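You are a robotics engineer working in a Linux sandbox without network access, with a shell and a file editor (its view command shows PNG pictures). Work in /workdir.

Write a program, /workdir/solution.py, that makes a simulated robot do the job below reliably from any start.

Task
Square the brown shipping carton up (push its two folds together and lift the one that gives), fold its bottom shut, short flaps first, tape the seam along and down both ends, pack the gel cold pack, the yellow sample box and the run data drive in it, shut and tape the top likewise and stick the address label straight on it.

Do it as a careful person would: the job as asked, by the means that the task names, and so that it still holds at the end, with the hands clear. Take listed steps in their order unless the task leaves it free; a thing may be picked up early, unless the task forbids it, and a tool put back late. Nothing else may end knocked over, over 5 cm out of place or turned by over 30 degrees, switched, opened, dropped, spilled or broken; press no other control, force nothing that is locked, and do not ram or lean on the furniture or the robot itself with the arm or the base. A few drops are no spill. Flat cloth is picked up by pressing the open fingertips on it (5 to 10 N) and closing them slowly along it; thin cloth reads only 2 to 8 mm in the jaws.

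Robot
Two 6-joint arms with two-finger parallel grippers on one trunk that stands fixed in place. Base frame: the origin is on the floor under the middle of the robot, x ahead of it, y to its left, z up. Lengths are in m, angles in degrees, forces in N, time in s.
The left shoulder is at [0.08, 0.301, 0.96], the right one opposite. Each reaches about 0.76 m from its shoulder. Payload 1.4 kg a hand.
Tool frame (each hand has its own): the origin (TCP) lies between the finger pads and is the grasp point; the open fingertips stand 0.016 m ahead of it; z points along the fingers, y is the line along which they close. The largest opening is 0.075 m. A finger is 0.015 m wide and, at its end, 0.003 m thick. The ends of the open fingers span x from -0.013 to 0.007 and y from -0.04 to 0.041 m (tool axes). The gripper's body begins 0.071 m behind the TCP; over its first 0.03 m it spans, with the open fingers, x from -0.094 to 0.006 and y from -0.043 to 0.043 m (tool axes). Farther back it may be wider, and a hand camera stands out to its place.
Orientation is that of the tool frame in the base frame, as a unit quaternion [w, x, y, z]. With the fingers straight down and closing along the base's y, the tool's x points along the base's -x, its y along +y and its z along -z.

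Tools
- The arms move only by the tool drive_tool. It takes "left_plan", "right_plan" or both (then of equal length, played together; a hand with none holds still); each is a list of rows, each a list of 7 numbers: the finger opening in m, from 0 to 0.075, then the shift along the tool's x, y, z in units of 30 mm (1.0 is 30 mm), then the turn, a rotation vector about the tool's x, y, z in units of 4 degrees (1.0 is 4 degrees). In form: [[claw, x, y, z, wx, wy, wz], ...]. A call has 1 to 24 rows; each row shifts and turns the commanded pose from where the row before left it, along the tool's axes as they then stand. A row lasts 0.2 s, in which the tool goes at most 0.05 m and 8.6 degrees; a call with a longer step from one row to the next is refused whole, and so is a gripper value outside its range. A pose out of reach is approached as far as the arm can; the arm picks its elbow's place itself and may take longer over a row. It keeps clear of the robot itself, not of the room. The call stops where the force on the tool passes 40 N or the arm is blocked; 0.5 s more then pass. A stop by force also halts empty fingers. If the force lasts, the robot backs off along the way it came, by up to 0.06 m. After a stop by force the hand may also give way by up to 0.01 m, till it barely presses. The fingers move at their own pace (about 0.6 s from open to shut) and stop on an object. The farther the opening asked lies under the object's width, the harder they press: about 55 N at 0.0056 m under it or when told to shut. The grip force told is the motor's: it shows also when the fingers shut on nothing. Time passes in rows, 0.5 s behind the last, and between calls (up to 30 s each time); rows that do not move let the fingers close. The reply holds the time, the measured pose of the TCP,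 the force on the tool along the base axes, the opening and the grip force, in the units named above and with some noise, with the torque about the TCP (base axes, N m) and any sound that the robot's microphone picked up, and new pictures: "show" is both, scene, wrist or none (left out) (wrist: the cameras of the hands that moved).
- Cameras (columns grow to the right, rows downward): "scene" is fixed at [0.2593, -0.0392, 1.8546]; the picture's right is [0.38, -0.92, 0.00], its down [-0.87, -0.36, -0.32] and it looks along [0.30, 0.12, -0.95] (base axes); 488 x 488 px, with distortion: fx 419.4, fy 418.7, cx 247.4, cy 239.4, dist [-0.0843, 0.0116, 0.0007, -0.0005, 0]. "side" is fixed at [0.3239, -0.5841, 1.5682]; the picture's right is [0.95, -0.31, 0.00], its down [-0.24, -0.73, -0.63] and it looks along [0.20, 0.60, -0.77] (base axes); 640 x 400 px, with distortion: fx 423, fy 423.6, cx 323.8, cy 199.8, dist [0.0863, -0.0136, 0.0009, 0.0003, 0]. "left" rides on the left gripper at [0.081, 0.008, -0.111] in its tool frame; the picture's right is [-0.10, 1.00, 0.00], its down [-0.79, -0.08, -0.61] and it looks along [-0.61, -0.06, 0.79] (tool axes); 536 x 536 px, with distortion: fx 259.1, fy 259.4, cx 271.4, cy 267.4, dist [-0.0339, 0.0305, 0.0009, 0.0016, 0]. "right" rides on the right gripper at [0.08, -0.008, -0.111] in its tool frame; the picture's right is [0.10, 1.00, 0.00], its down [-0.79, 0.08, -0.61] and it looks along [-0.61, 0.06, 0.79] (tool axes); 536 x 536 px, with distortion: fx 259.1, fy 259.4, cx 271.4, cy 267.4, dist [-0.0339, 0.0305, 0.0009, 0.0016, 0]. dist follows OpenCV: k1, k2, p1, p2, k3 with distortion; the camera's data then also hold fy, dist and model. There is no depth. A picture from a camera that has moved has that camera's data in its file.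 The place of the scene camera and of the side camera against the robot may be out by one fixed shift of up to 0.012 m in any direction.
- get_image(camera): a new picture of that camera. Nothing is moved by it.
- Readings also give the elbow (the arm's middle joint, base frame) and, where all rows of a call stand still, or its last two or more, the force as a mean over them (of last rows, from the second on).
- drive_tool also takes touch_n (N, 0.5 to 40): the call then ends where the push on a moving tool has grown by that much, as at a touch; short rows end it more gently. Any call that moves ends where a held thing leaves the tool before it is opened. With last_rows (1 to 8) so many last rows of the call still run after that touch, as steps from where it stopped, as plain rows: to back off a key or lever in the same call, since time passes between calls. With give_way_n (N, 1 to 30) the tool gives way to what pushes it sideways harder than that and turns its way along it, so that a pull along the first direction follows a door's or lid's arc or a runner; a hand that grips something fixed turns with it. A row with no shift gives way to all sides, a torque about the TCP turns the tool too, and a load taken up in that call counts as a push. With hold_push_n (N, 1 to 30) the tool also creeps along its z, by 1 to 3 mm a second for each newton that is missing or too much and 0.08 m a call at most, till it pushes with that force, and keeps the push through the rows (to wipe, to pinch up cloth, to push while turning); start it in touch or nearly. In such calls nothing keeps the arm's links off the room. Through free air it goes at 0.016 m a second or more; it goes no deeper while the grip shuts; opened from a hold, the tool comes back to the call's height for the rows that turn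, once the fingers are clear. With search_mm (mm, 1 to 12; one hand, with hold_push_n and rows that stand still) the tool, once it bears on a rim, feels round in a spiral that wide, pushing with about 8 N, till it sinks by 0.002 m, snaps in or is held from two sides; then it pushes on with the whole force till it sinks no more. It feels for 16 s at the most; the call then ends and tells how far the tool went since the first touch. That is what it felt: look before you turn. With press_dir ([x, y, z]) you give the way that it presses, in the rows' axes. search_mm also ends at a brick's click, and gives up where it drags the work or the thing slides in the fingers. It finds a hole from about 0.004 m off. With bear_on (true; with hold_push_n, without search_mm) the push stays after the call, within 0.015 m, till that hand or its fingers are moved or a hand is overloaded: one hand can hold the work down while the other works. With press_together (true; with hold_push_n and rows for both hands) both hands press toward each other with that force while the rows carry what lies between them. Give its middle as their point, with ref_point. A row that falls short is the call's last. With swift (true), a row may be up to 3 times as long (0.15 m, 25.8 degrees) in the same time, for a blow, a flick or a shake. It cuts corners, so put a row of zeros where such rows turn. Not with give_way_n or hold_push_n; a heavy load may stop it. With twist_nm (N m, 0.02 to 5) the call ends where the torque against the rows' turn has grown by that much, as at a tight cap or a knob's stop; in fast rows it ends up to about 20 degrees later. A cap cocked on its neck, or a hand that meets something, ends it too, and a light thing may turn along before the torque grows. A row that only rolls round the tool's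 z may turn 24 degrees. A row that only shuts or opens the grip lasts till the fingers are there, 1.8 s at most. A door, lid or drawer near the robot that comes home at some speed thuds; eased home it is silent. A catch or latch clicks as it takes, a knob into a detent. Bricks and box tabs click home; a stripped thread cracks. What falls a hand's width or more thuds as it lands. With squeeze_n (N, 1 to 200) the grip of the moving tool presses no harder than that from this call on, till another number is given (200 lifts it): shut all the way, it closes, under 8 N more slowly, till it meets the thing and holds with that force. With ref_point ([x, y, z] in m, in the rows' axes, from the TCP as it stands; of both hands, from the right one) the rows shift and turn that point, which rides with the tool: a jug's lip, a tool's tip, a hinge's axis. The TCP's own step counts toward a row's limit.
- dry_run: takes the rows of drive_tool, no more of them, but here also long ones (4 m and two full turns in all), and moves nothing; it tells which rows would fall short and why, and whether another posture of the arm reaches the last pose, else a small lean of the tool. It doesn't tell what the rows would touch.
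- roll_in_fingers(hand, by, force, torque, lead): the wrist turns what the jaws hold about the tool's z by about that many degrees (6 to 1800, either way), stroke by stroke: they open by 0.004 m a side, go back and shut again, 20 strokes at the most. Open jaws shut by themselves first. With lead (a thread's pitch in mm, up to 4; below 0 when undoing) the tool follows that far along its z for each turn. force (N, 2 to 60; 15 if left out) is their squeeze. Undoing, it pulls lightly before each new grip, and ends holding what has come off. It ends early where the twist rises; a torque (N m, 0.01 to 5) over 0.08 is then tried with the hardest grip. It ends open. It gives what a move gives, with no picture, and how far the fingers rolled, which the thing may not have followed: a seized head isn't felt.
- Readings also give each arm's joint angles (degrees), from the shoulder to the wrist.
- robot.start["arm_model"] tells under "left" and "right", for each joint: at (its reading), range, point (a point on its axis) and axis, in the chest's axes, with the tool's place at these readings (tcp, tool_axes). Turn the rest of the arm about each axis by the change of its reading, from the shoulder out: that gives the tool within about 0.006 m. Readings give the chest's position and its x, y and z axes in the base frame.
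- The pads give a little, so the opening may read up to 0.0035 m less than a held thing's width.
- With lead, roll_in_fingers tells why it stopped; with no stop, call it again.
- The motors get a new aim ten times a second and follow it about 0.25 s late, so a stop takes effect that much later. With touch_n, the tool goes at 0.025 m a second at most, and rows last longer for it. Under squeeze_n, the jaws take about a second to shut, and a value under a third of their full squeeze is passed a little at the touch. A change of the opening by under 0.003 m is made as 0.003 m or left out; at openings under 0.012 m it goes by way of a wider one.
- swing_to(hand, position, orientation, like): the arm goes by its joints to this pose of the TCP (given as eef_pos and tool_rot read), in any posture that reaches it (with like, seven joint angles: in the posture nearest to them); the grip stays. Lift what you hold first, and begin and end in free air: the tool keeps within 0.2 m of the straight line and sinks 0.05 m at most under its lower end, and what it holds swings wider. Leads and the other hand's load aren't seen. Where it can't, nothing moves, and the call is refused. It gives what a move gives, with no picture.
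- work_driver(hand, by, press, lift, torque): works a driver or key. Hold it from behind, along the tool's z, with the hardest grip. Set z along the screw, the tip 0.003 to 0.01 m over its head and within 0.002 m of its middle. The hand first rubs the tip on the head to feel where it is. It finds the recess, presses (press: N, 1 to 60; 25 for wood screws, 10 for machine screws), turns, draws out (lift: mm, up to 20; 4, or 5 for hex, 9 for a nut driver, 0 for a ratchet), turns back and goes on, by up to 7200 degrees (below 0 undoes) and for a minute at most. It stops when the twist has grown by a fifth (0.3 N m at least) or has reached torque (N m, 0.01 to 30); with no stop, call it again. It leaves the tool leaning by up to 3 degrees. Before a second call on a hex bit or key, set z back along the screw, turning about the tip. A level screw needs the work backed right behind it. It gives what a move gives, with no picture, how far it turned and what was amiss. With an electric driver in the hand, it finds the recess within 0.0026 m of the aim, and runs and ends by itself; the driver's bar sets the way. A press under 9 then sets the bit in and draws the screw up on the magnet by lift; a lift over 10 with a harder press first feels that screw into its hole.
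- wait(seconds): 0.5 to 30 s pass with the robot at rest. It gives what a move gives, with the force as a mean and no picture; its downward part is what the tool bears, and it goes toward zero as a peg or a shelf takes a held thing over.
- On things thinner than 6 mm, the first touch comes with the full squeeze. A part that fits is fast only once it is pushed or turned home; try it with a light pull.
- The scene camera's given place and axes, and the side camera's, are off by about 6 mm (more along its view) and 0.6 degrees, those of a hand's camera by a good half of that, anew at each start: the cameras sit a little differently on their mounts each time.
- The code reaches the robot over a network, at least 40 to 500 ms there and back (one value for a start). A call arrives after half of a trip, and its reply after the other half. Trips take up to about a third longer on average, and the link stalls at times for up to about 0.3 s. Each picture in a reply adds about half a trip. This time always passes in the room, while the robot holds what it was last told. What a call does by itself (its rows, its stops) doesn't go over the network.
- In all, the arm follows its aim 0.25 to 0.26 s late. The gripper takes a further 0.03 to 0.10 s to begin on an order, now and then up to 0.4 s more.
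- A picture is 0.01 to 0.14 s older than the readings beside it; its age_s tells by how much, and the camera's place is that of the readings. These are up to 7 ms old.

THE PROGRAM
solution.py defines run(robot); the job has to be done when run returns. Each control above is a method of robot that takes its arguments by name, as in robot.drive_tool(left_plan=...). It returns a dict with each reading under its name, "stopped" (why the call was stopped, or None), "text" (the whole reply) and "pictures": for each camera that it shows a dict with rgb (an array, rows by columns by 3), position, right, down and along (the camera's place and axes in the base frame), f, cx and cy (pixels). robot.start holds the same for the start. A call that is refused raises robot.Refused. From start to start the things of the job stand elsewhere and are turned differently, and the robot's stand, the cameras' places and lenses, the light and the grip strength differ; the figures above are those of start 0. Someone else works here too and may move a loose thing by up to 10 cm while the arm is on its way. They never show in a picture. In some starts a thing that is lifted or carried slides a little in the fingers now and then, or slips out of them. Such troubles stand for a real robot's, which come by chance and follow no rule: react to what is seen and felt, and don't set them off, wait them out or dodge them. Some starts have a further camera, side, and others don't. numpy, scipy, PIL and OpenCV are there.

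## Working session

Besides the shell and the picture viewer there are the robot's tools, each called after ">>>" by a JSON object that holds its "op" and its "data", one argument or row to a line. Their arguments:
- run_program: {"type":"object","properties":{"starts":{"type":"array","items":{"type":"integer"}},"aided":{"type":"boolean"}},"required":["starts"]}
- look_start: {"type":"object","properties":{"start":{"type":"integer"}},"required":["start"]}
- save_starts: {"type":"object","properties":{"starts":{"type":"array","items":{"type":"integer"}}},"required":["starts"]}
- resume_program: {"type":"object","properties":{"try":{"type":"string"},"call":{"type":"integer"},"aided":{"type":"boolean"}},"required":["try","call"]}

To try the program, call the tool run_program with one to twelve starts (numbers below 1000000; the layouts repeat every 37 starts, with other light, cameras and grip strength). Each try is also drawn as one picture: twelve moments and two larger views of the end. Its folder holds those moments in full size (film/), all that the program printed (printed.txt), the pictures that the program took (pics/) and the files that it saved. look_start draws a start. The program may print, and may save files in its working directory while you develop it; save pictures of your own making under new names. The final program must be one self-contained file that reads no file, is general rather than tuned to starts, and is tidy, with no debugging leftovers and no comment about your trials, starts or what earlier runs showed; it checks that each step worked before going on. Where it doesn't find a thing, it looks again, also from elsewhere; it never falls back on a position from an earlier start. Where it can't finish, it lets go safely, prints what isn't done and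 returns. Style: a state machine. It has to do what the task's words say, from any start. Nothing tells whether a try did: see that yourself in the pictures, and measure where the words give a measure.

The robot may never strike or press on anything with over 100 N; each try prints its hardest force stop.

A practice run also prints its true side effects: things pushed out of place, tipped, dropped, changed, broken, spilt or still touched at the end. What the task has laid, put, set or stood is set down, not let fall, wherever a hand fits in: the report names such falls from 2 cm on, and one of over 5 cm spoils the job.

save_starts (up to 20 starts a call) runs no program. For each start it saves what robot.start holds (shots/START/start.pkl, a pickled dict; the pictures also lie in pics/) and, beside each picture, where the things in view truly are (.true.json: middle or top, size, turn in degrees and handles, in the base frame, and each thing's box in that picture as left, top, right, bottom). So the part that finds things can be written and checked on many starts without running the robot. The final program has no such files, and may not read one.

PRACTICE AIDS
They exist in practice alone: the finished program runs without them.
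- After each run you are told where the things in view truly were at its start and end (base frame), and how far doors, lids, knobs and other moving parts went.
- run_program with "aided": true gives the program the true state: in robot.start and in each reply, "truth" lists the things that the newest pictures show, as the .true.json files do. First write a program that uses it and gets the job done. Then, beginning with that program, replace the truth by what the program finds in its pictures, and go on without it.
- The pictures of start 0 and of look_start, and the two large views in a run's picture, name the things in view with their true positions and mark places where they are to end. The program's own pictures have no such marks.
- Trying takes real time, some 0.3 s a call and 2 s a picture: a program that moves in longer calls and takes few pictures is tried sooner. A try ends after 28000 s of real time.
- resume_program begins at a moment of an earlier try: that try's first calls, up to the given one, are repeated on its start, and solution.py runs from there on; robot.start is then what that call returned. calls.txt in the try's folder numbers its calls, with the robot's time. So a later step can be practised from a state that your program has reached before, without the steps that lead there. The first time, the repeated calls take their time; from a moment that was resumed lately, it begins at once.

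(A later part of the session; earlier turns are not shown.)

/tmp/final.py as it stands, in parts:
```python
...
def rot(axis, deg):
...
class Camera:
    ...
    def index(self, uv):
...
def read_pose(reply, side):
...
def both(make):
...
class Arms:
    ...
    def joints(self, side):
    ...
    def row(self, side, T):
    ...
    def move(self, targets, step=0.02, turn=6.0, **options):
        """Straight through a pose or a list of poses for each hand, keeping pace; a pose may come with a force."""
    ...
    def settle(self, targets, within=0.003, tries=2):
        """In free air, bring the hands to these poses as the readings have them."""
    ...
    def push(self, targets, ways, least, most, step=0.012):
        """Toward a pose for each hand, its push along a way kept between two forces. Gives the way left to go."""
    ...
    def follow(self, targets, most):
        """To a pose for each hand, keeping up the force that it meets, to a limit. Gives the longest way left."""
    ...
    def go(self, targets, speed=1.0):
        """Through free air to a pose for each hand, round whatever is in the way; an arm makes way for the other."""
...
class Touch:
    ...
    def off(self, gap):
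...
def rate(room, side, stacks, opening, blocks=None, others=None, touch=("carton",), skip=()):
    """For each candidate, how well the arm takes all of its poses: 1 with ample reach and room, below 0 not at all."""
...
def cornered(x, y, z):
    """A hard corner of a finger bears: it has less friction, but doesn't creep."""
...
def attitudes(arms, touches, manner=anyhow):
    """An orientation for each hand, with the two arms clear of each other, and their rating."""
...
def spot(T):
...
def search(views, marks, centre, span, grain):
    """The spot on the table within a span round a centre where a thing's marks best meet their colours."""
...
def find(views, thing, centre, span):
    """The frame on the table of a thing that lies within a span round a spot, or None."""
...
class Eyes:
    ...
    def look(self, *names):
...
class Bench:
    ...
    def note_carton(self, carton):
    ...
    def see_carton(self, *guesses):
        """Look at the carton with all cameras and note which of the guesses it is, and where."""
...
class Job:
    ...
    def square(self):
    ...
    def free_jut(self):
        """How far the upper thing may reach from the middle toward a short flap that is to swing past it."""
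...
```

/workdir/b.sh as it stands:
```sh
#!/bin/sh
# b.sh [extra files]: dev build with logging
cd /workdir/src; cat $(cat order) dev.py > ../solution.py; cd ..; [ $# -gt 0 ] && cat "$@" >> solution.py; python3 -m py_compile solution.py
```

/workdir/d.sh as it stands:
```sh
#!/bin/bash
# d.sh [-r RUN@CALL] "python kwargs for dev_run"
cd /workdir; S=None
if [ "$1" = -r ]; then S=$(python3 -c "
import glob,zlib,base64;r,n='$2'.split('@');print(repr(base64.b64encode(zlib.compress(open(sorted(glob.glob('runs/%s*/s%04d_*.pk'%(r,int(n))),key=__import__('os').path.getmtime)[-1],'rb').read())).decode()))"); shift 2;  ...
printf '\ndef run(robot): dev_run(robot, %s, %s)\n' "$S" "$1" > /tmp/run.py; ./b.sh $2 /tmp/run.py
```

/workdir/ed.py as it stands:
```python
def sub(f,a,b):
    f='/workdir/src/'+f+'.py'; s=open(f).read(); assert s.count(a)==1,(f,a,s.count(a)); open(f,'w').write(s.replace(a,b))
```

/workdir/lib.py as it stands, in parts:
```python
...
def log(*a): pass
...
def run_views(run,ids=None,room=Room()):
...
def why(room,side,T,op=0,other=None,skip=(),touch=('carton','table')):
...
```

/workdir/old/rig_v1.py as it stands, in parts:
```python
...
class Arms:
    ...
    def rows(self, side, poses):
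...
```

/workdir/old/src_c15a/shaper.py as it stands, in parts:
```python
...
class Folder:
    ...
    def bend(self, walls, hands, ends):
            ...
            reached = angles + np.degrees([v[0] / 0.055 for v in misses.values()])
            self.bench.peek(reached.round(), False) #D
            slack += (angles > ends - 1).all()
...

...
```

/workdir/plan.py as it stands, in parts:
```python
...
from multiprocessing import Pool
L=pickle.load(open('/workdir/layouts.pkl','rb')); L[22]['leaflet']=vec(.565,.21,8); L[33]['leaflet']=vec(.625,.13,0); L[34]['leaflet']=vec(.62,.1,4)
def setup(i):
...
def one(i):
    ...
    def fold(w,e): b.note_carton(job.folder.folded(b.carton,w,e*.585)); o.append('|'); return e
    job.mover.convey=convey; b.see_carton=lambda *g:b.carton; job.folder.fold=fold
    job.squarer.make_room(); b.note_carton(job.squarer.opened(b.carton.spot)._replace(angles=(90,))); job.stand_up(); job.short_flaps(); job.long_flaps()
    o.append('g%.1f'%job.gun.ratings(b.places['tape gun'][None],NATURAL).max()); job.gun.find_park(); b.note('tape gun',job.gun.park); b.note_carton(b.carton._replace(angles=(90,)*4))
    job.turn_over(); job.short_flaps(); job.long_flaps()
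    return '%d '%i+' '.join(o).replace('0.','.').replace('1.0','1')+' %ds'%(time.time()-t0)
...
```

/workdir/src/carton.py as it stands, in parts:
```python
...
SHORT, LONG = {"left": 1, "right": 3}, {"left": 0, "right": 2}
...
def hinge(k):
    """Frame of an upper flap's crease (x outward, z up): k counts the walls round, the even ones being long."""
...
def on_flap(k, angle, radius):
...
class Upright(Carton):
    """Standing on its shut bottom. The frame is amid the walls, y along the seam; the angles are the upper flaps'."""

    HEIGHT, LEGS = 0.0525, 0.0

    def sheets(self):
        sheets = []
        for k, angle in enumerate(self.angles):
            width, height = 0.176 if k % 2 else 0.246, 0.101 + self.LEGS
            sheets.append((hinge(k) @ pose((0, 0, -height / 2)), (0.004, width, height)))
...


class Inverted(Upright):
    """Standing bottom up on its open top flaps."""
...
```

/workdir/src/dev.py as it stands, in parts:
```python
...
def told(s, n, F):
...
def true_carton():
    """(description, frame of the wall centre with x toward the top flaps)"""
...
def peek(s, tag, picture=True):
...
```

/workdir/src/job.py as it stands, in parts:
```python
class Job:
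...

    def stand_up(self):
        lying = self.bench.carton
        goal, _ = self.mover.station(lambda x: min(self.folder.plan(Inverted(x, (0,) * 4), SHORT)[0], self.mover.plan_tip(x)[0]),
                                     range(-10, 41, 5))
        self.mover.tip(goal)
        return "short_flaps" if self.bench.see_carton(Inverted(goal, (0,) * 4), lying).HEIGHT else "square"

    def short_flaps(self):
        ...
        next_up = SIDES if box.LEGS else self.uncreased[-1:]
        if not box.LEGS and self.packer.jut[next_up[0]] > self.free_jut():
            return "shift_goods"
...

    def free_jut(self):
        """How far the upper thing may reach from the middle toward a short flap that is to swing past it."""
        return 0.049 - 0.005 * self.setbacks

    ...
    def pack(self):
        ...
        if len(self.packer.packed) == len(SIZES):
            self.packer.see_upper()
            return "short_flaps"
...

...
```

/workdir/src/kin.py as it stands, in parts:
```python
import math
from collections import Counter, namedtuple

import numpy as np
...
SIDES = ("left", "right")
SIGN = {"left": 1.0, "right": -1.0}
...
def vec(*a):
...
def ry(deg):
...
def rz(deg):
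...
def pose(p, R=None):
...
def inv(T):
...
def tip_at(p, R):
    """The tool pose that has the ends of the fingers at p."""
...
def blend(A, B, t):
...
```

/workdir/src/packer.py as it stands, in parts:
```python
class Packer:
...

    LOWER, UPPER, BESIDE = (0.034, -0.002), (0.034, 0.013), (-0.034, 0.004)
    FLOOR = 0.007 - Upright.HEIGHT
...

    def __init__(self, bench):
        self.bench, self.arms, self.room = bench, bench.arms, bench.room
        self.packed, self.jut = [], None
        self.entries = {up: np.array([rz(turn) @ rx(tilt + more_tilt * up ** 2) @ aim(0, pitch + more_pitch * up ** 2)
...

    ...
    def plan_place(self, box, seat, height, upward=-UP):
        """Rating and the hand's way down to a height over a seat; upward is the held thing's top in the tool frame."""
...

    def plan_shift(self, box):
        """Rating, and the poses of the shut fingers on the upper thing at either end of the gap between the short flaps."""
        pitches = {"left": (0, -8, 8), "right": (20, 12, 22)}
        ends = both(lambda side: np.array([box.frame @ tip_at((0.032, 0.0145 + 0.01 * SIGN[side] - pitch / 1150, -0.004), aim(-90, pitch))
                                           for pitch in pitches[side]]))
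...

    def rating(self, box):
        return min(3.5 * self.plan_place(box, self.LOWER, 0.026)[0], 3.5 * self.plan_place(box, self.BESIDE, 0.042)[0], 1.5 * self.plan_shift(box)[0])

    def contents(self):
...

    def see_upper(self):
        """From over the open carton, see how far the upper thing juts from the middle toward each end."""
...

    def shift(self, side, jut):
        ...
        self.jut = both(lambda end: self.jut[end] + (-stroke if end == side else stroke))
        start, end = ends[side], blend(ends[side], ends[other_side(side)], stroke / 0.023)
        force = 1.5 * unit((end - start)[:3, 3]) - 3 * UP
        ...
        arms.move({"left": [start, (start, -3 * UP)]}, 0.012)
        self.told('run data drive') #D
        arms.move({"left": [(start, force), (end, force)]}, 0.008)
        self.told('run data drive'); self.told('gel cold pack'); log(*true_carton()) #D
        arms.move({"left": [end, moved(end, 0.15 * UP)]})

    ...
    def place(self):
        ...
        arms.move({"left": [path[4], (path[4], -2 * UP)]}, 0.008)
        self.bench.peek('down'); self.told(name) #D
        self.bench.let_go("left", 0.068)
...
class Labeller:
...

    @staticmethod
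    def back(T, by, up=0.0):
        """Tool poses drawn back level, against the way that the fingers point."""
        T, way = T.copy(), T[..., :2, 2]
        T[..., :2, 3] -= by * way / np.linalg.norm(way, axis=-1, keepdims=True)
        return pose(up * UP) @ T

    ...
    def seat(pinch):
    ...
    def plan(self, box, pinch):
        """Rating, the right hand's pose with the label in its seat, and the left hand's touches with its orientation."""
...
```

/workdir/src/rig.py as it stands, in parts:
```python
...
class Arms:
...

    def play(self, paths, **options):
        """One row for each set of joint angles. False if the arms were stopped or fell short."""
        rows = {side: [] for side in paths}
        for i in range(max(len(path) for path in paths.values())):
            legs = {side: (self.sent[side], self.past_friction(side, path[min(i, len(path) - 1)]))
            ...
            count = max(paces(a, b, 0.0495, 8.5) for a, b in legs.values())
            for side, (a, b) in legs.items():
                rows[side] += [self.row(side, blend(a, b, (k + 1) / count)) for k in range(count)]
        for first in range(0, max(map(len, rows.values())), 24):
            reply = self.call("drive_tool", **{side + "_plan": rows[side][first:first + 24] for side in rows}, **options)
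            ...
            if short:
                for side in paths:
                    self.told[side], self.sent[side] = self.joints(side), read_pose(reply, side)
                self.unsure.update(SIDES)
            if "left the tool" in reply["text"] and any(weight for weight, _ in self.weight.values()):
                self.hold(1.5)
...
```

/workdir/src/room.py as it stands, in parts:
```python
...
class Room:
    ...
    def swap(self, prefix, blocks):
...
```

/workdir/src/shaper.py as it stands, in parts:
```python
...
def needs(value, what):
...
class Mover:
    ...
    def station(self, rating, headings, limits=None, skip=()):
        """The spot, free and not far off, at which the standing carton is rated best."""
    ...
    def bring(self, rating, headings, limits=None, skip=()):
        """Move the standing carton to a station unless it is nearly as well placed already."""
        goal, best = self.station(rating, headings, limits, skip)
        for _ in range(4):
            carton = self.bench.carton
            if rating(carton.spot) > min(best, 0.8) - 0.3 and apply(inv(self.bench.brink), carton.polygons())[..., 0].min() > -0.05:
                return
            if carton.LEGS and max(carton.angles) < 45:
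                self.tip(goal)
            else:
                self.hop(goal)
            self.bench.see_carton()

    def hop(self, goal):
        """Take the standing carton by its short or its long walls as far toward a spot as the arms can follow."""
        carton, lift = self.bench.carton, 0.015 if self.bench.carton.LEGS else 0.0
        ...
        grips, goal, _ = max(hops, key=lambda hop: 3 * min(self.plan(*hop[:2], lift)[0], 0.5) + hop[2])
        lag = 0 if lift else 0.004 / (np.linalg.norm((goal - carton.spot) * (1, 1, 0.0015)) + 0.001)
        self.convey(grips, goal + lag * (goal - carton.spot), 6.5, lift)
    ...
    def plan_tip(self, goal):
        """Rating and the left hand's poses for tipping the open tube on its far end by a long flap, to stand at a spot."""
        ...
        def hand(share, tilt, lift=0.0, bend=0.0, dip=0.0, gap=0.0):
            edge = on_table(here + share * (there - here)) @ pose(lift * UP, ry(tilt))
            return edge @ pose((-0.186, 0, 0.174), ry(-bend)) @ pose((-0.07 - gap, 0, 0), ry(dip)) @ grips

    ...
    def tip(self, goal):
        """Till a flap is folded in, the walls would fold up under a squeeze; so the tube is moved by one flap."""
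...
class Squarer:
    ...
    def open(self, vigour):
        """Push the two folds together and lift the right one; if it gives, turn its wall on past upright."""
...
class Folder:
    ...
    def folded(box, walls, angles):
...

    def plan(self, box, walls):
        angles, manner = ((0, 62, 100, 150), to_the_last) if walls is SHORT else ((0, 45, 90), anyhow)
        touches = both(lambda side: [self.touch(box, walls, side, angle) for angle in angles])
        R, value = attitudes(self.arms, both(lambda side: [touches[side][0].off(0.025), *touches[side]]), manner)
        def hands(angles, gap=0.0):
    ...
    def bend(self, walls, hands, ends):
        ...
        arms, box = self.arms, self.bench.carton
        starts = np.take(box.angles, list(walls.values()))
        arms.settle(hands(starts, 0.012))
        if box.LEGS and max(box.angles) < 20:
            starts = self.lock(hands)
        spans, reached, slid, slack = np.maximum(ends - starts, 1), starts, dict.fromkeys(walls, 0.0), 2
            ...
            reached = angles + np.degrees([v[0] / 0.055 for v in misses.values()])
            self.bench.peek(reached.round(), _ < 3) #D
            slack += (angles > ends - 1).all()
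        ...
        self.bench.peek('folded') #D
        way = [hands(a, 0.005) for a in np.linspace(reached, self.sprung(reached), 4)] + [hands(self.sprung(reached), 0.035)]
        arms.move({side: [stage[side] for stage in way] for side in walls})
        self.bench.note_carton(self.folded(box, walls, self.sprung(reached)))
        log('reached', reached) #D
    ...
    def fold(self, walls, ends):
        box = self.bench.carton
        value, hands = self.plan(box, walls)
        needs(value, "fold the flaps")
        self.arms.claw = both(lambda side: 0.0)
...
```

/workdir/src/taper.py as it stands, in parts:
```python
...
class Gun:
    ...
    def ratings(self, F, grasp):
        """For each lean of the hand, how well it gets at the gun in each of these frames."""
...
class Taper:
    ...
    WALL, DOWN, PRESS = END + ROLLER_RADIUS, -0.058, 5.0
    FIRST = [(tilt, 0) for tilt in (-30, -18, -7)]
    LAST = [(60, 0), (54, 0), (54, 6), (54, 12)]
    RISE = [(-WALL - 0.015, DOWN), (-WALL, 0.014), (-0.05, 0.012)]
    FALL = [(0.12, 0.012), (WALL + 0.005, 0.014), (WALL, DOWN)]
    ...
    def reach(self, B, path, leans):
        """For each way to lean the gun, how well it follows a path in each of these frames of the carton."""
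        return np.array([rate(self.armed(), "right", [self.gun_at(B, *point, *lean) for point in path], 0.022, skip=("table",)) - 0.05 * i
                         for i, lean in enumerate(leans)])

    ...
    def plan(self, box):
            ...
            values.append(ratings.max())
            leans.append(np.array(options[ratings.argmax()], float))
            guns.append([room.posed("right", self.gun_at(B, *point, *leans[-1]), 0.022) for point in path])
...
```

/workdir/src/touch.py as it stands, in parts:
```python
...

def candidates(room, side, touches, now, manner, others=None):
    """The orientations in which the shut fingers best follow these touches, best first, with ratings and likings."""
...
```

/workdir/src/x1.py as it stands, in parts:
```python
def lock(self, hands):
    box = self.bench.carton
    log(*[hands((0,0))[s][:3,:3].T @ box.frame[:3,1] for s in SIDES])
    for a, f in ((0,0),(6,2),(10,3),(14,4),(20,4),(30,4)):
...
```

View /workdir/v/a.png

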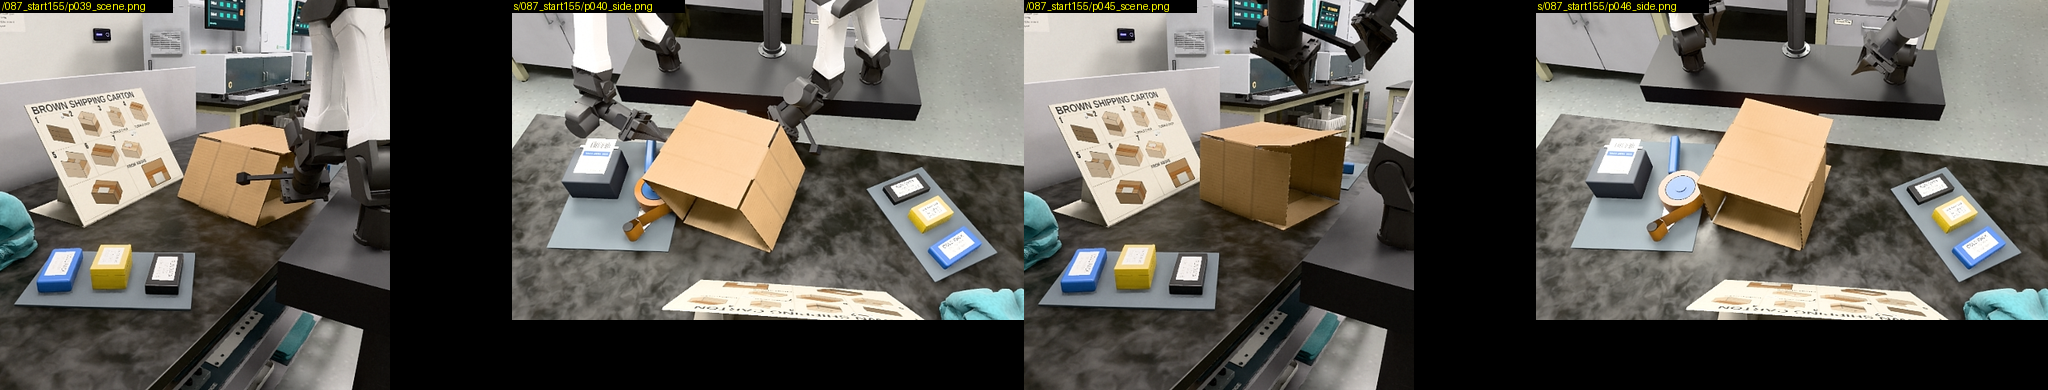

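```bash
cd /workdir && grep -h -o "out of reach[^)]*)" runs/*/log.txt | sed 's/[0-9.]\+/N/g' | sort | uniq -c; head -22 src/kin.py; PYTHONPATH=. python3 - <<'E'
from ed import sub
sub('rig',"""        rows = {side: [] for side in paths}
        for i in range(""","""        rows, marks = {side: [] for side in paths}, []
        for i in range(""")
sub('rig',"""            for side, (a, b) in legs.items():
                rows[side] += [self.row(side, blend(a, b, (k + 1) / count)) for k in range(count)]
        for first in range(0, max(map(len, rows.values())), 24):""","""            for k in range(count):
                for side, (a, b) in legs.items():
                    rows[side].append(self.row(side, blend(a, b, (k + 1) / count)))
                marks.append((dict(self.told), dict(self.sent)))
        for first in range(0, len(marks), 24):""")
sub('rig',"""                for side in paths:
                    self.told[side], self.sent[side] = self.joints(side), read_pose(reply, side)
                self.unsure.update(SIDES)
""","""                self.note_halt(paths, marks[first:])
""")
sub('rig',"""    def play(self, paths, **options):""","""    def note_halt(self, sides, marks):
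        \"\"\"A row that fell just short stays the command, with its push; otherwise the command is where the hands are.\"\"\"
        shortfall = re.search(r"\\(row (\\d+):[^)]*?short by ([\\d.]+) m", self.reply["text"])
        if shortfall and float(shortfall[2]) < 0.013 and not self.reply["stopped"]:
            self.told, self.sent = marks[int(shortfall[1]) - 1]
        else:
            for side in sides:
                self.told[side], self.sent[side] = self.joints(side), read_pose(self.reply, side)
        self.unsure.update(SIDES)

    def play(self, paths, **options):""")
sub('kin',"import math\n","import math\nimport re\n")
# hop lead
sub('shaper',"""        for _ in range(4):
            carton = self.bench.carton
            if rating""","""        for lead in (0.004, 0.008, 0.013, 0.013):
            carton = self.bench.carton
            if rating""")
sub('shaper',"self.hop(goal)\n","self.hop(goal, lead)\n")
sub('shaper',"""    def hop(self, goal):
        \"\"\"Take the standing carton by its short or its long walls as far toward a spot as the arms can follow.\"\"\"""","""    def hop(self, goal, lead):
        \"\"\"Take the standing carton by its short or its long walls as far toward a spot as the arms can follow.
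        If it slides on the table, it trails the hands, which lead it by so much.\"\"\"""")
sub('shaper',"lag = 0 if lift else 0.004 / (","lag = 0 if lift else lead / (")
# tip bias
sub('shaper',"return edge @ pose((-0.186, 0, 0.174), ry(-bend))","return edge @ pose((-0.186, 0.0008 * bend, 0.174), ry(-bend))")
# lock
sub('touch',"""def candidates(""","""def cornered_at_first(x, y, z):
    return cornered(x[:3], y[:3], z[:3]).all(0) & (z > 0.1)


def candidates(""")
sub('shaper',"""    def plan(self, box, walls):
        angles, manner = ((0, 62, 100, 150), to_the_last) if walls is SHORT else ((0, 45, 90), anyhow)
""","""    def plan(self, box, walls, locking=False):
        angles, manner = ((0, 62, 100, 150), to_the_last) if walls is SHORT else ((0, 45, 90), anyhow)
        if locking:
            angles, manner = (0, 25, 80), cornered_at_first
""")
sub('shaper',"""    def lock(self, hands):
        \"\"\"Bend the first two flaps in briskly: till they lie between the others, the tube creeps askew under the push.\"\"\"""","""    def lock(self, hands):
        \"\"\"Bend the first two flaps in briskly: till they lie between the others, the tube buckles if the fingers slide.\"\"\"""")
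sub('shaper',"""        if box.LEGS and max(box.angles) < 20:
            starts = self.lock(hands)""","""        rests = starts
        if box.is_loose():
            starts = self.lock(hands)""")
sub('shaper',"""        way = [hands(a, 0.005) for a in np.linspace(reached, self.sprung(reached), 4)] + [hands(self.sprung(reached), 0.035)]
        arms.move({side: [stage[side] for stage in way] for side in walls})
        self.bench.note_carton(self.folded(box, walls, self.sprung(reached)))""","""        rests = np.maximum(rests, 0.72 * reached - 18)
        way = [hands(a, 0.005) for a in np.linspace(reached, rests, 4)] + [hands(rests, 0.035)]
        arms.move({side: [stage[side] for stage in way] for side in walls})
        self.bench.note_carton(self.folded(box, walls, rests))""")
sub('shaper',"""    @staticmethod
    def sprung(angle):
        \"\"\"Where a flap comes to rest after it has been bent so far.\"\"\"
        return np.maximum(0.72 * angle - 18, 0)

""","")
sub('shaper',"""        starts = np.take(box.angles, list(walls.values()))
        arms.settle(hands(starts, 0.012))
        rests = starts
""","""        starts = rests = np.take(box.angles, list(walls.values()))
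        arms.settle(hands(starts, 0.012))
""")
sub('shaper',"""        value, hands = self.plan(box, walls)
        needs(value, "fold""","""        value, hands = self.plan(box, walls, box.is_loose())
        needs(value, "fold""")
sub('shaper',"if carton.LEGS and max(carton.angles) < 45:","if carton.is_loose():")
sub('shaper',"self.bench.peek(reached.round(), _ < 3) #D","self.bench.peek(reached.round(), False) #D")
sub('carton',"""    HEIGHT, LEGS = 0.0525, 0.0
""","""    HEIGHT, LEGS = 0.0525, 0.0

    def is_loose(self):
        \"\"\"Whether no flap keeps the walls square yet.\"\"\"
        return self.LEGS > 0 and max(self.angles) < 25
""")
sub('job',"""        goal, _ = self.mover.station(lambda x: min(self.folder.plan(Inverted(x, (0,) * 4), SHORT)[0], self.mover.plan_tip(x)[0]),
                                     range(-10, 41, 5))
        self.mover.tip(goal)
        return "short_flaps" if self.bench.see_carton(Inverted(goal, (0,) * 4), lying).HEIGHT else "square"
""","""        goal, _ = self.mover.station(lambda x: min(self.foldable(x), self.mover.plan_tip(x)[0]), range(-10, 41, 5))
        self.mover.tip(goal)
        return "lock_walls" if self.bench.see_carton(Inverted(goal, (0,) * 4), lying).HEIGHT else "square"

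    def lock_walls(self):
        \"\"\"The short flaps are bent in between the long ones, where they keep the walls square.\"\"\"
        self.mover.bring(self.foldable, range(-10, 41, 5))
        self.folder.fold(SHORT, vec(80, 80))
        return "lock_walls" if self.bench.see_carton().is_loose() else "short_flaps"
""")
sub('job',"""    def stand_up(self):""","""    def foldable(self, x):
        \"\"\"How well the open tube stands at a spot for its first folds.\"\"\"
        return min(self.folder.plan(Inverted(x, (0,) * 4), SHORT, locking)[0] for locking in (True, False))

    def stand_up(self):""")
# goods
sub('job',"if not box.LEGS and self.packer.jut[next_up[0]] > self.free_jut():","if not box.LEGS and self.packer.jutting(next_up[0])[0] > self.free_jut():")
sub('job',"How far the upper thing may reach","How far the goods may reach")
sub('job',"self.packer.see_upper()","self.packer.see_tops()")
sub('job',"""        box = self.bench.carton
        self.mover.bring(lambda x: min(1.5 * self.packer.plan_shift(box._replace(spot=x))[0],""","""        box, (_, name) = self.bench.carton, self.packer.jutting(self.uncreased[-1])
        self.mover.bring(lambda x: min(1.5 * self.packer.plan_shift(box._replace(spot=x), self.packer.tops[name])[0],""")
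sub('packer',"(-0.034, 0.004)","(-0.034, 0.002)")
sub('packer',"self.packed, self.jut = [], None","self.packed, self.tops = [], {}")
sub('packer',"""    def plan_shift(self, box):
        \"\"\"Rating, and the poses of the shut fingers on the upper thing at either end of the gap between the short flaps.\"\"\"
        pitches = {"left": (0, -8, 8), "right": (20, 12, 22)}
        ends = both(lambda side: np.array([box.frame @ tip_at((0.032, 0.0145""","""    def plan_shift(self, box, seat):
        \"\"\"Rating, and the poses of the shut fingers on a packed thing at either end of the gap between the short flaps.\"\"\"
        x, pitches = 0.94 * seat[0], {"left": (0, -8, 8), "right": (20, 12, 22)}
        ends = both(lambda side: np.array([box.frame @ tip_at((x, 0.0145""")
sub('packer',"""        return min(3.5 * self.plan_place(box, self.LOWER, 0.026)[0], 3.5 * self.plan_place(box, self.BESIDE, 0.042)[0], 1.5 * self.plan_shift(box)[0])""",
"""        return min(3.5 * self.plan_place(box, self.LOWER, 0.026)[0], 3.5 * self.plan_place(box, self.BESIDE, 0.042)[0],
                   1.5 * self.plan_shift(box, self.UPPER)[0])""")
s=open('src/packer.py').read(); a=s.index('    def see_upper'); b=s.index("        start, end = ends[side], blend")
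s=s[:a]+'''    def see_tops(self):
        """From over the open carton, see where the two things lie that reach up into the swing of the short flaps."""
        upper, B = [name for name in self.packed if name != "yellow sample box"][-1], self.bench.carton.frame
        self.arms.go({"left": self.plan_place(self.bench.carton, self.UPPER, 0.044)[1][0]})
        views = self.bench.eyes.look("left")
        for name, (x, y), top in ((upper, self.UPPER, 0.049), ("yellow sample box", self.BESIDE, 0.047)):
            F = find(views, labelled_block(name, top - SIZES[name][2], "card"), spot(B @ pose((1.06 * x, y / 2, 0), rz(90))), vec(0.015, 0.03, 10))
            self.tops[name] = vec(x, y / 2 if F is None else (inv(B) @ F)[1, 3])
            log('upper', name, F is not None, self.tops[name]) #D

    def jutting(self, side):
        """How far the goods reach from the middle toward one end, and which of them does."""
        return max((SIZES[name][0] / 2 + SIGN[side] * y, name) for name, (_, y) in self.tops.items())

    def shift(self, side, allowed):
        """Slide a thing away from one end: the upper one is too long for both short flaps to be bent past it where it lies."""
        arms, (jut, name) = self.arms, self.jutting(side)
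        value, ends = self.plan_shift(self.bench.carton, self.tops[name])
        needs(value, "make room for a flap")
        stroke = np.clip(jut - allowed + 0.004, 0.008, 0.023)
        self.tops[name][1] -= SIGN[side] * stroke
'''+s[b:]
s=s.replace("self.told('run data drive'); self.told('gel cold pack'); log(*true_carton()) #D","self.told(name) #D").replace("self.told('run data drive') #D","self.told(name) #D")
open('src/packer.py','w').write(s)
# leans
sub('taper',"""    FIRST = [(tilt, 0) for tilt in (-30, -18, -7)]
    LAST = [(60, 0), (54, 0), (54, 6), (54, 12)]
""","""    # The ways to lean the gun at each end (along the seam, across it), and how well each is liked.
    FIRST = {(-30, 0): 1.0, (-18, 0): 0.95, (-7, 0): 0.9, (3, 0): 0.4}
    LAST = {(60, 0): 1.0, (54, 0): 0.95, (54, 6): 0.9, (54, 12): 0.85, (50, 12): 0.4}
""")
sub('taper',"""        return np.array([rate(self.armed(), "right", [self.gun_at(B, *point, *lean) for point in path], 0.022, skip=("table",)) - 0.05 * i
                         for i, lean in enumerate(leans)])""","""        values = np.array([rate(self.armed(), "right", [self.gun_at(B, *point, *lean) for point in path], 0.022, skip=("table",))
                           for lean in leans])
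        return np.minimum(values, values * vec(*leans.values())[:, None])""")
sub('taper',"leans.append(np.array(options[ratings.argmax()], float))","leans.append(vec(*list(options)[ratings.argmax()]))")
E
./b.sh; cat > /tmp/t.py <<'E'
from lib import *
import re
for d in sorted(glob.glob('runs/08[17]_*')):
    run=d[5:]; L=open(d+'/log.txt').read().split('\n')
    k=[i for i,l in enumerate(L) if l.startswith('upper')]
    if not k: continue
    k=k[0]; see=[l for l in L[:k] if l.startswith('SEE')][-1]; m=re.match(r'SEE p(\d+) (Inverted|Upright) (\[.*?\]) (\[.*?\]) ([\d.]+)',see); B=Upright(np.array(eval(m[3])),eval(m[4])).frame
    p=int(re.search(r' p(\d+)',[l for l in L[:k] if re.search(r' p\d+',l)][-1])[1])+1; t=[l for l in L[:k] if l.startswith('item yel')][-1].split('[')[1].split(']')[0]
    name="yellow sample box"; F = find(run_views(run,[p]), labelled_block(name, .007, "card"), spot(B @ pose((-.036,0, 0), rz(90))), vec(0.015, 0.03, 10))
    print(run[9:],t,None if F is None else ((inv(B)@F)[:2,3]*1000).round(),round(find.last[1],2),round(find.last[3],2),end=' | ')
E
./p /tmp/t.py
```

```text
     20 out of reach, approached as far as the arm can: row N (row N: joint N at its end (N is at the shoulder)
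      3 out of reach, approached as far as the arm can: row N (row N: joint N, N at its end (N is at the shoulder)
      9 out of reach, approached as far as the arm can: row N (row N: the arm can't take that pose from this posture; short by N m and N degrees)
      4 out of reach, approached as far as the arm can: row N (row N: the arm is stretched; short by N m and N degrees)
     17 out of reach, approached as far as the arm can: row N (row N: the arm would meet the other arm; short by N m and N degrees)
     64 out of reach, approached as far as the arm can: row N (row N: the arm would meet the robot's body; short by N m and N degrees)
import math
from collections import Counter, namedtuple

import numpy as np
import cv2
from scipy.spatial.transform import Rotation

SIDES = ("left", "right")
SIGN = {"left": 1.0, "right": -1.0}
UP = np.array([0.0, 0.0, 1.0])
Q_LOW = np.array([-148.0, -88.0, 2.0, -88.0, 2.0, -118.0])
Q_HIGH = np.array([173.0, 118.0, 175.0, 88.0, 178.0, 118.0])
STIFFNESS = np.array([80.0, 80.0, 80.0, 10.0, 10.0, 10.0])
STICTION = np.array([0.22, 0.6, 0.5, 0.55, 0.3, 0.3])
TIP = np.array([0.0, 0.0, 0.016])
WRIST_TO_TCP = np.array([0.044, 0.0, 0.1663])
TABLE = 0.74

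# How far each arm's base (shift, turn) and joint zeros lie from what its readings assume; measured at the start.
FAULTS = {side: np.zeros(12) for side in SIDES}
AS_READ = np.zeros(12)

106 -40.0, 6.0, -25.0 [-40.   5.] 0.71 0.89 | 127 -36.0, 2.0, -25.0 None 0.47 0.81 | 132 -40.0, 2.0, -25.0 [-48.   2.] 0.72 0.82 | 134 -36.0, 2.0, -25.0 None 0.46 0.76 | 136 -37.0, 1.0, -25.0 [-36.   1.] 0.7 0.86 | 144 -38.0, 2.0, -25.0 [-36.   3.] 0.67 0.83 | 38 -38.0, -6.0, -26.0 [-39.  -7.] 0.77 0.95 | 85 -34.0, -3.0, -25.0 [-47.  -5.] 0.65 0.74 | 88 -37.0, 3.0, -25.0 [-36.   1.] 0.73 0.87 | 94 -36.0, 4.0, -25.0 [-43.   3.] 0.68 0.86 | 150 -37.0, 12.0, -26.0 [-35.   9.] 0.69 0.79 | 153 -35.0, 13.0, -26.0 [-34.  11.] 0.71 0.92 | 154 -37.0, 2.0, -25.0 [-37.   1.] 0.77 0.89 | 156 -35.0, -0.0, -25.0 [-36.  -2.] 0.5 0.79 | 161 -36.0, -1.0, -24.0 [-39.  -2.] 0.64 0.84 | 163 -40.0, 6.0, -25.0 [-38.   6.] 0.56 0.92 | 165 -35.0, 5.0, -25.0 [-36.   4.] 0.53 0.62 | 166 -38.0, -1.0, -25.0 [-38.  -4.] 0.57 0.83 | 170 -39.0, 6.0, -26.0 [-40.   6.] 0.72 0.82 | 
```

```bash
cd /workdir && grep -n "Thing = " -B3 src/things.py; sed -n '/^def find(/,/^def find_brink/p' src/see.py; sed -i "s/L\[22\]\['leaflet'\]=vec(.565,.21,8)/L[22]['leaflet']=vec(.543,.192,6)/; s/job.stand_up(); job.short_flaps(); job.long_flaps()/job.stand_up(); job.lock_walls(); job.short_flaps(); job.long_flaps()/; s/job.turn_over(); job.short_flaps()/job.turn_over(); job.packer.tops={'yellow sample box':vec(-.034,0)}; o.append('Y%.1f'%job.packer.plan_shift(b.carton,(-.034,0))[0]); job.short_flaps()/" plan.py; time python3 plan.py | cut -c1-330
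```

```text
2-
3-# What a thing looks like in its frame on the table: points with their colours, polygons whose silhouette is the
4-# border of a colour, how finely (m, degrees) it has to be searched for, and the least score that counts as found.
5:Thing = namedtuple("Thing", "marks parts grain least")
def find(views, thing, centre, span):
    """The frame on the table of a thing that lies within a span round a spot, or None."""
    x, score = search(views, thing.marks, centre, span, thing.grain)
    x, doubt, share = fit_edges(lambda x: [(view, view.T, colour, apply(on_table(x), polygons))
                                           for view in views for colour, polygons in thing.parts],
                                x, (0.01, 0.01, 6), (9, 8, 5, 4, 3))
    find.last = x, score, doubt, share #D
    return on_table(x) if score > thing.least and share > 0.3 else None


def find_brink(views):multiprocessing.pool.RemoteTraceback: 
"""
Traceback (most recent call last):
  File "/workdir/plan.py", line 22, in one
    job.squarer.make_room(); b.note_carton(job.squarer.opened(b.carton.spot)._replace(angles=(90,))); job.stand_up(); job.lock_walls(); job.short_flaps(); job.long_flaps()
    ~~~~~~~~~~~~~~~~~~~~~^^
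  File "shaper.py", line 167, in make_room
  File "shaper.py", line 184, in drag
  File "bench.py", line 159, in approach
  File "rig.py", line 239, in go
  File "rig.py", line 262, in travel
  File "rig.py", line 118, in play
  File "rig.py", line 79, in call
AttributeError: type object 'R' has no attribute 'drive_tool'
"""

The above exception was the direct cause of the following exception:

Traceback (most recent call last):
  File "/workdir/plan.py", line 28, in <module>
    for r in p.imap(one,[int(a) for a in sys.argv[1:]] or range(37)): print(r,flush=True)
             ~~~~~~^^^^^^^^^^^^^^^^^^^^^^^^^^^^^^^^^^^^^^^^^^^^^^^^^
AttributeError: type object 'R' has no attribute 'drive_tool'

real	0m2.257s
user	0m3.905s
sys	0m0.189s
```

```bash
cd /workdir && PYTHONPATH=. python3 - <<'E'
from ed import sub
sub('packer','''            F = find(views, labelled_block(name, top - SIZES[name][2], "card"), spot(B @ pose((1.06 * x, y / 2, 0), rz(90))), vec(0.015, 0.03, 10))
''','''            half_hidden = labelled_block(name, top - SIZES[name][2], "card")._replace(least=0.4)
            F = find(views, half_hidden, spot(B @ pose((1.06 * x, y / 2, 0), rz(90))), vec(0.015, 0.03, 10))
''')
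E
sed -i "s/job.mover.convey=convey;/job.mover.convey=convey; job.squarer.drag=b.note_carton; job.mover.tip=lambda g:b.note_carton(Inverted(g,(0,)*4));/" plan.py; ./b.sh; time python3 plan.py | sed 's/([^)]*)//g' | cut -c1-200
```

```text
0 F=.4 s=-.6 s=-.6 | s=.9 | s=.4 S.6 S.6 | g.1 p=.9 s=1 S.6 s=.7 S1 Y1 s=.9 | s=.9 S.6 L1 | 27s
1 F=.4 s=-.6 s=-.6 | s=2.0 | s=.9 S.6 | g1 p=.7 s=1 S.7 s=.9 S1 Y1 s=1.5 | s=.9 S1 S.5 | 23s
2 F=.4 s=-.6 s=-.6 | s=2.0 | s=.9 S.6 | g1 p=.8 s=1 S.9 s=.8 S1 Y1 s=1.5 | s=.9 L.6 | 30s
3 F=.4 s=-.6 s=-.6 | s=2.0 | s=.9 S1 | g1 p=1 s=1 s=.7 S.7 Y1 s=1.5 | s=.9 S.7 | 33s
4 F=.4 s=-.6 s=-.6 | s=1.1 S1 | s=.9 S1 | g1 p=1 s=1 s=.8 S.8 Y1 s=1.9 | s=.8 S.6 | 34s
5 F=.4 s=-.6 s=-.6 | s=2.0 | s=.9 S1 | g1 p=.9 s=1 S1 s=.8 S1 Y.9 s=1.5 | s=.9 L.5 | 28s
6 F=.4 s=-.6 s=-.6 | s=1.3 | s=.9 S.5 | g1 p=.7 s=1 S.7 s=.8 S.9 Y1 s=1.3 | s=.9 S.6 L1 | 30s
7 F=.4 s=-.6 s=-.6 | s=.9 | s=.9 S.7 | g1 p=1 s=1 S.7 s=.9 S1 Y1 s=2.0 | s=.8 S1 | 30s
8 F=.4 s=-.6 s=-.6 | s=.9 S1 | s=.8 S1 | g1 p=1 s=1 s=.6 S.6 Y1 s=1.5 | s=.8 S1 | 34s
9 F=.2 s=-.6 s=-.6 | s=1.6 S1 | s=.9 S1 | g1 p=1 s=1 S1 s=.8 S1 Y1 s=1.1 | s=.8 S1 | 34s
10 F=.4 s=-.6 s=-.6 | s=2.0 | s=.9 S.5 | g1 p=.8 s=1 S.9 s=.8 S1 Y1 s=.8 | s=.9 S.9 | 24s
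11 F=.4 s=-.6 s=-.6 | s=1.1 S1 | s=.9 S1 | g1 p=.8 s=1 s=.9 S1 Y1 s=1.8 | s=.8 S1 | 29s
12 F=.2 s=-.6 s=-.6 | s=2.0 | s=.9 S.6 | g1 p=1 s=.9 S.8 s=.8 S.9 Y1 s=.8 | s=.9 S1 | 33s
13 F=.4 s=-.6 s=-.6 | s=1.1 S1 | s=.9 S1 | g1 p=1 s=1 s=.8 S1 Y1 s=1.8 | s=.9 S1 | 34s
14 F=.4 s=-.6 s=-.6 | s=2.0 | s=.9 S.5 | g1 p=1 s=.9 S.8 s=.9 S1 Y1 s=1.5 | s=.9 L1 | 27s
15 F=.4 s=-.6 s=-.6 | s=2.0 | s=.9 S.8 | g1 p=.8 s=1 S.9 s=.9 S1 Y1 s=1.4 | s=.9 S.6 S.4 | 25s
16 F=.4 s=-.9 s=-.6 | s=1.4 | s=.9 S.8 | g1 p=.9 s=1 S.9 s=.8 S1 Y1 s=1.5 | s=.9 S1 | 34s
17 F=.4 s=-.6 s=-.6 | s=2.0 | s=.8 S.9 | g1 p=1 s=1 S1 s=.8 S1 Y1 s=1.5 | s=.9 S1 | 31s
18 F=.4 s=-.6 s=-.6 | s=2.0 | s=.9 S.9 | g1 p=1 s=.9 S1 s=.8 S1 Y1 s=1.3 | s=.8 S.8 | 28s
19 F=.4 s=-.6 s=-.6 | s=1.5 | s=.9 S1 | g1 p=1 s=1 S1 s=.8 S1 Y1 s=1.3 | s=.9 S1 | 33s
20 F=.4 s=-.6 s=-.6 | s=1.2 | s=1 S.6 | g1 p=.9 s=1 S1 s=.8 S1 Y1 s=1.1 | s=.9 S1 | 26s
21 F=.4 s=-1 s=-.6 | s=1.1 S1 | s=.8 S1 | g1 p=1 s=.9 S1 s=.8 S1 Y1 s=1.3 | s=.9 S.1 | 33s
22 F=.2 s=-.6 s=-.6 | s=1.8 | s=.8 S.4 | g1 p=1 s=.9 S.7 s=.8 S1 Y1 s=.8 | s=.0 S.6 | 28s
23 F=.2 s=-.6 s=-.6 | s=1.3 | s=.9 S1 | g1 p=1 s=1 s=.2 S.4 Y1 s=1.5 | s=.8 S.9 | 35s
24 F=.4 s=-1 s=-.6 | s=1.1 S1 | s=.8 S1 | g1 p=1 s=1 s=.7 S.7 Y.9 s=1.4 | s=.9 S1 | 36s
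25 F=.4 s=-1 s=-.6 | s=2.0 | s=.9 S1 | g1 p=.8 s=1 s=1 S1 Y1 s=1.2 | s=.8 S1 | 26s
26 F=.4 s=-.6 s=-.6 | s=2.0 | s=.9 S.6 | g1 p=.7 s=.9 S.9 s=.8 S.9 Y1 s=2.0 | s=.9 S1 | 27s
27 F=.4 s=-.6 s=-.6 | s=2.0 | s=.9 S1 | g1 p=1 s=1 s=.7 S.7 Y1 s=1.5 | s=.8 S1 | 36s
28 F=.4 s=-.6 s=-.6 | s=2.0 | s=.8 S.8 | g1 p=1 s=1 S1 s=.8 S1 Y.9 s=1.5 | s=.8 S1 | 29s
29 F=.4 s=-.6 s=-.6 | s=1.2 S1 | s=1 S1 | g1 p=1 s=1 s=.6 S.6 Y.8 s=1.3 | s=.9 S1 | 34s
30 F=.4 s=-.6 s=-.6 | s=1.2 S1 | s=.8 S1 | g1 p=1 s=1 S1 s=.8 S1 Y1 s=1.3 | s=.9 S1 | 34s
31 F=.4 s=-.6 s=-.6 | s=2.0 | s=.9 S.5 | g1 p=1 s=1 S.9 s=.8 S1 Y.9 s=1.5 | s=.8 S.9 | 30s
32 F=.4 s=-.6 s=-.6 | s=2.0 | s=.9 S.7 | g.5 p=1 s=1 S.9 s=.8 S1 Y1 s=1.5 | s=.9 S1 | 32s
33 F=.4 s=-.6 s=-.6 | s=2.0 | s=1 S1 | g.8 p=1 s=1 s=.8 S.8 Y1 s=1.3 | s=.9 S1 | 35s
34 F=.4 s=-.6 s=-.6 | s=2.0 | s=.9 S.7 | g1 p=.9 s=.8 S.7 s=.8 S1 Y1 s=1.3 | s=.9 S1 | 32s
35 F=.4 s=-1 s=-.6 | s=2.0 | s=1 S.6 | g1 p=1 s=1 S.9 s=.9 S1 Y1 s=2.0 | s=.8 S1 | 34s
36 F=.4 s=-.6 s=-.6 | s=2.0 | s=.9 S.6 | g1 p=.9 s=.9 S.8 s=.9 S1 Y1 s=1.6 | s=.9 L1 | 26s
real	9m38.124s
user	18m47.975s
sys	0m4.935s
```

```bash
cd /workdir && cat > /tmp/t.py <<'E'
exec(open('plan.py').read().split('def one')[0]); job=setup(10); f=job.folder
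for ratio,upto,end in ((.4,0,80),(1,25,80),(1,25,70),(.7,80,80)):
  def touch(box, side, angle):
        radius = np.interp(angle, (0, 25, 60, 90), (0.066, 0.066, 0.06, 0.05))
        turn = rot((box.frame @ hinge(SHORT[side]))[:3, 1], -ratio*min(angle,upto)-0.4 * max(angle-upto,0))
        return f.folded(box, SHORT, angle).touch(*on_flap(SHORT[side], angle, radius), turn)
  o=[]
  for x in ((.43,-.04,10),(.37,.02,-10),(.5,.1,25),(.4,.1,20),(.53,0,0),(.45,.2,30)):
    box=Inverted(vec(*x),(0,)*4); T=both(lambda s:[touch(box,s,0).off(.025)]+[touch(box,s,a) for a in (0,25,end)])
    R,v=attitudes(job.arms,T,cornered_at_first); o.append(round(v,2))
  print(ratio,upto,end,o)
  for s in SIDES:
    for t in T[s][1:]: job.bench.room.swap('carton',t.blocks); print('  ',(-t.normal@t.turn@R[s]).round(2),why(job.bench.room,s,t.pose(R[s]))[1:])
E
./p /tmp/t.py | sed 's/np.float64//g'
```

```text
0.4 0 80 [(-1.16), (-1.14), (-1.03), (-1.09), (-0.56), (-1.03)]
   [-0.64 -0.61  0.47] (41, [(0.023, 'carton 3', 'fb'), (0.036, 'carton 5', 'body')])
   [-0.43 -0.66  0.62] (48, [(0.022, 'carton 5', 'body'), (0.028, 'carton 3', 'fb')])
   [ 0.11 -0.6   0.79] (55, [(-0.012, 'carton 5', 'body'), (0.038, 'carton 3', 'fb')])
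   [0.38 0.75 0.55] (18, [(0.026, 'carton 6', 'cam'), (0.026, 'carton 7', 'fb')])
   [0.6  0.64 0.48] (29, [(0.004, 'carton 5', 'body'), (0.015, 'carton 4', 'cam')])
   [0.94 0.25 0.24] (46, [(-0.021, 'carton 5', 'body'), (0.013, 'carton 7', 'fb')])
1 25 80 [(0.45), (0.4), (0.4), (0.43), (0.42), (0.44)]
   [ 0.25 -0.65  0.72] (43, [(0.04, 'carton 3', 'fb'), (0.071, 'carton 1', 'fb')])
   [ 0.25 -0.65  0.72] (36, [(0.04, 'carton 3', 'fb'), (0.049, 'carton 1', 'fb')])
   [ 0.28 -0.14  0.95] (30, [(0.009, 'carton 5', 'cam'), (0.03, 'carton 1', 'fb')])
   [0.51 0.66 0.55] (50, [(0.031, 'carton 7', 'fb'), (0.044, 'carton 5', 'cam')])
   [0.51 0.66 0.55] (20, [(0.031, 'carton 7', 'fb'), (0.032, 'carton 5', 'cam')])
   [0.66 0.15 0.73] (11, [(0.009, 'carton 5', 'body'), (0.04, 'carton 7', 'fb')])
1 25 70 [(0.89), (1.0), (0.77), (0.91), (0.74), (0.67)]
   [-0.23 -0.66  0.72] (46, [(0.036, 'carton 3', 'fb'), (0.073, 'carton 5', 'fb')])
   [-0.23 -0.66  0.72] (36, [(0.036, 'carton 3', 'fb'), (0.058, 'carton 5', 'fb')])
   [ 0.06 -0.36  0.93] (31, [(0.014, 'carton 5', 'cam'), (0.043, 'carton 1', 'fb')])
   [0.51 0.66 0.55] (50, [(0.031, 'carton 7', 'fb'), (0.044, 'carton 5', 'cam')])
   [0.51 0.66 0.55] (20, [(0.031, 'carton 7', 'fb'), (0.032, 'carton 5', 'cam')])
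   [0.65 0.25 0.72] (11, [(0.013, 'carton 5', 'body'), (0.039, 'carton 7', 'fb')])
0.7 80 80 [(-0.96), (-0.98), (-0.88), (-0.7), (-0.98), (-1.06)]
   [ 0.26 -0.75  0.61] (49, [(0.036, 'carton 3', 'fb'), (0.06, 'carton 5', 'cam')])
   [ 0.31 -0.65  0.69] (50, [(0.036, 'carton 5', 'cam'), (0.038, 'carton 3', 'fb')])
   [ 0.39 -0.41  0.82] (30, [(0.014, 'carton 5', 'cam'), (0.043, 'carton 3', 'fb')])
   [0.38 0.75 0.55] (18, [(0.026, 'carton 6', 'cam'), (0.026, 'carton 7', 'fb')])
   [0.49 0.7  0.52] (38, [(0.001, 'carton 5', 'body'), (0.024, 'carton 6', 'cam')])
   [0.72 0.55 0.43] (69, [(-0.021, 'carton 5', 'body'), (0.023, 'carton 7', 'fb')])
```

```bash
cd /workdir && PYTHONPATH=. python3 - <<'E'
from ed import sub
sub('shaper',"    def touch(self, box, walls, side, angle):","    def touch(self, box, walls, side, angle, locking=False):")
sub('shaper',"-0.4 * min(angle, 135))","-0.4 * min(angle, 135) - 0.6 * locking * min(angle, 25))")
sub('shaper',"(0, 25, 80), cornered_at_first","(0, 25, 66), cornered_at_first")
sub('shaper',"[self.touch(box, walls, side, angle) for angle in angles]","[self.touch(box, walls, side, angle, locking) for angle in angles]")
sub('shaper',"self.touch(box, walls, side, angle).off(gap)","self.touch(box, walls, side, angle, locking).off(gap)")
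sub('job',"vec(80, 80)","vec(66, 66)")
sub('carton',"max(self.angles) < 25","max(self.angles) < 20")
E
./d.sh "stop=('long_flaps',), peek=('lock_walls',), again=4, most=3"; python3 plan.py 0 21 22 25 | cut -c1-150
```

```text
0 F(-.01 .00 -6)=.4 s(.48 .07 15)=.9 s(.48 .07 15)=1.3 | s(.48 .07 15)=1.3 | s(.50 .01 60)=.5 S.5 | g.1 p(.43 -.35 -81)=.9 s(.50 .04 35)=1 S.5 s(.45 .
21 F(-.04 -.00 11)=.4 s(.37 .05 -10)=.5 s(.37 .05 -10)=1.9 | s(.37 .05 -10)=1.9 | s(.36 -.01 57)=.8 S1 | g1 p(.54 -.26 -73)=1 s(.36 .00 45)=1 S1 s(.39
22 F(-.04 .02 20)=.2 s(.39 .09 20)=1 s(.39 .09 20)=1.8 | s(.39 .09 20)=1.8 | s(.37 .08 75)=.8 S.8 | g1 p(.56 -.32 -99)=1 s(.37 .08 45)=.9 S.7 s(.37 .0
25 F(.00 .00 -1)=.4 s(.46 -.05 10)=.9 s(.46 -.05 10)=1.9 | s(.46 -.05 10)=1.9 | s(.43 -.12 42)=.9 S1 | g1 p(.57 -.31 -74)=.8 s(.43 -.12 40)=1 s(.41 .0
```

```bash
cd /workdir && ./d.sh "again=8, most=5, peek=('lock_walls',)"
```

```text
(no output)
```

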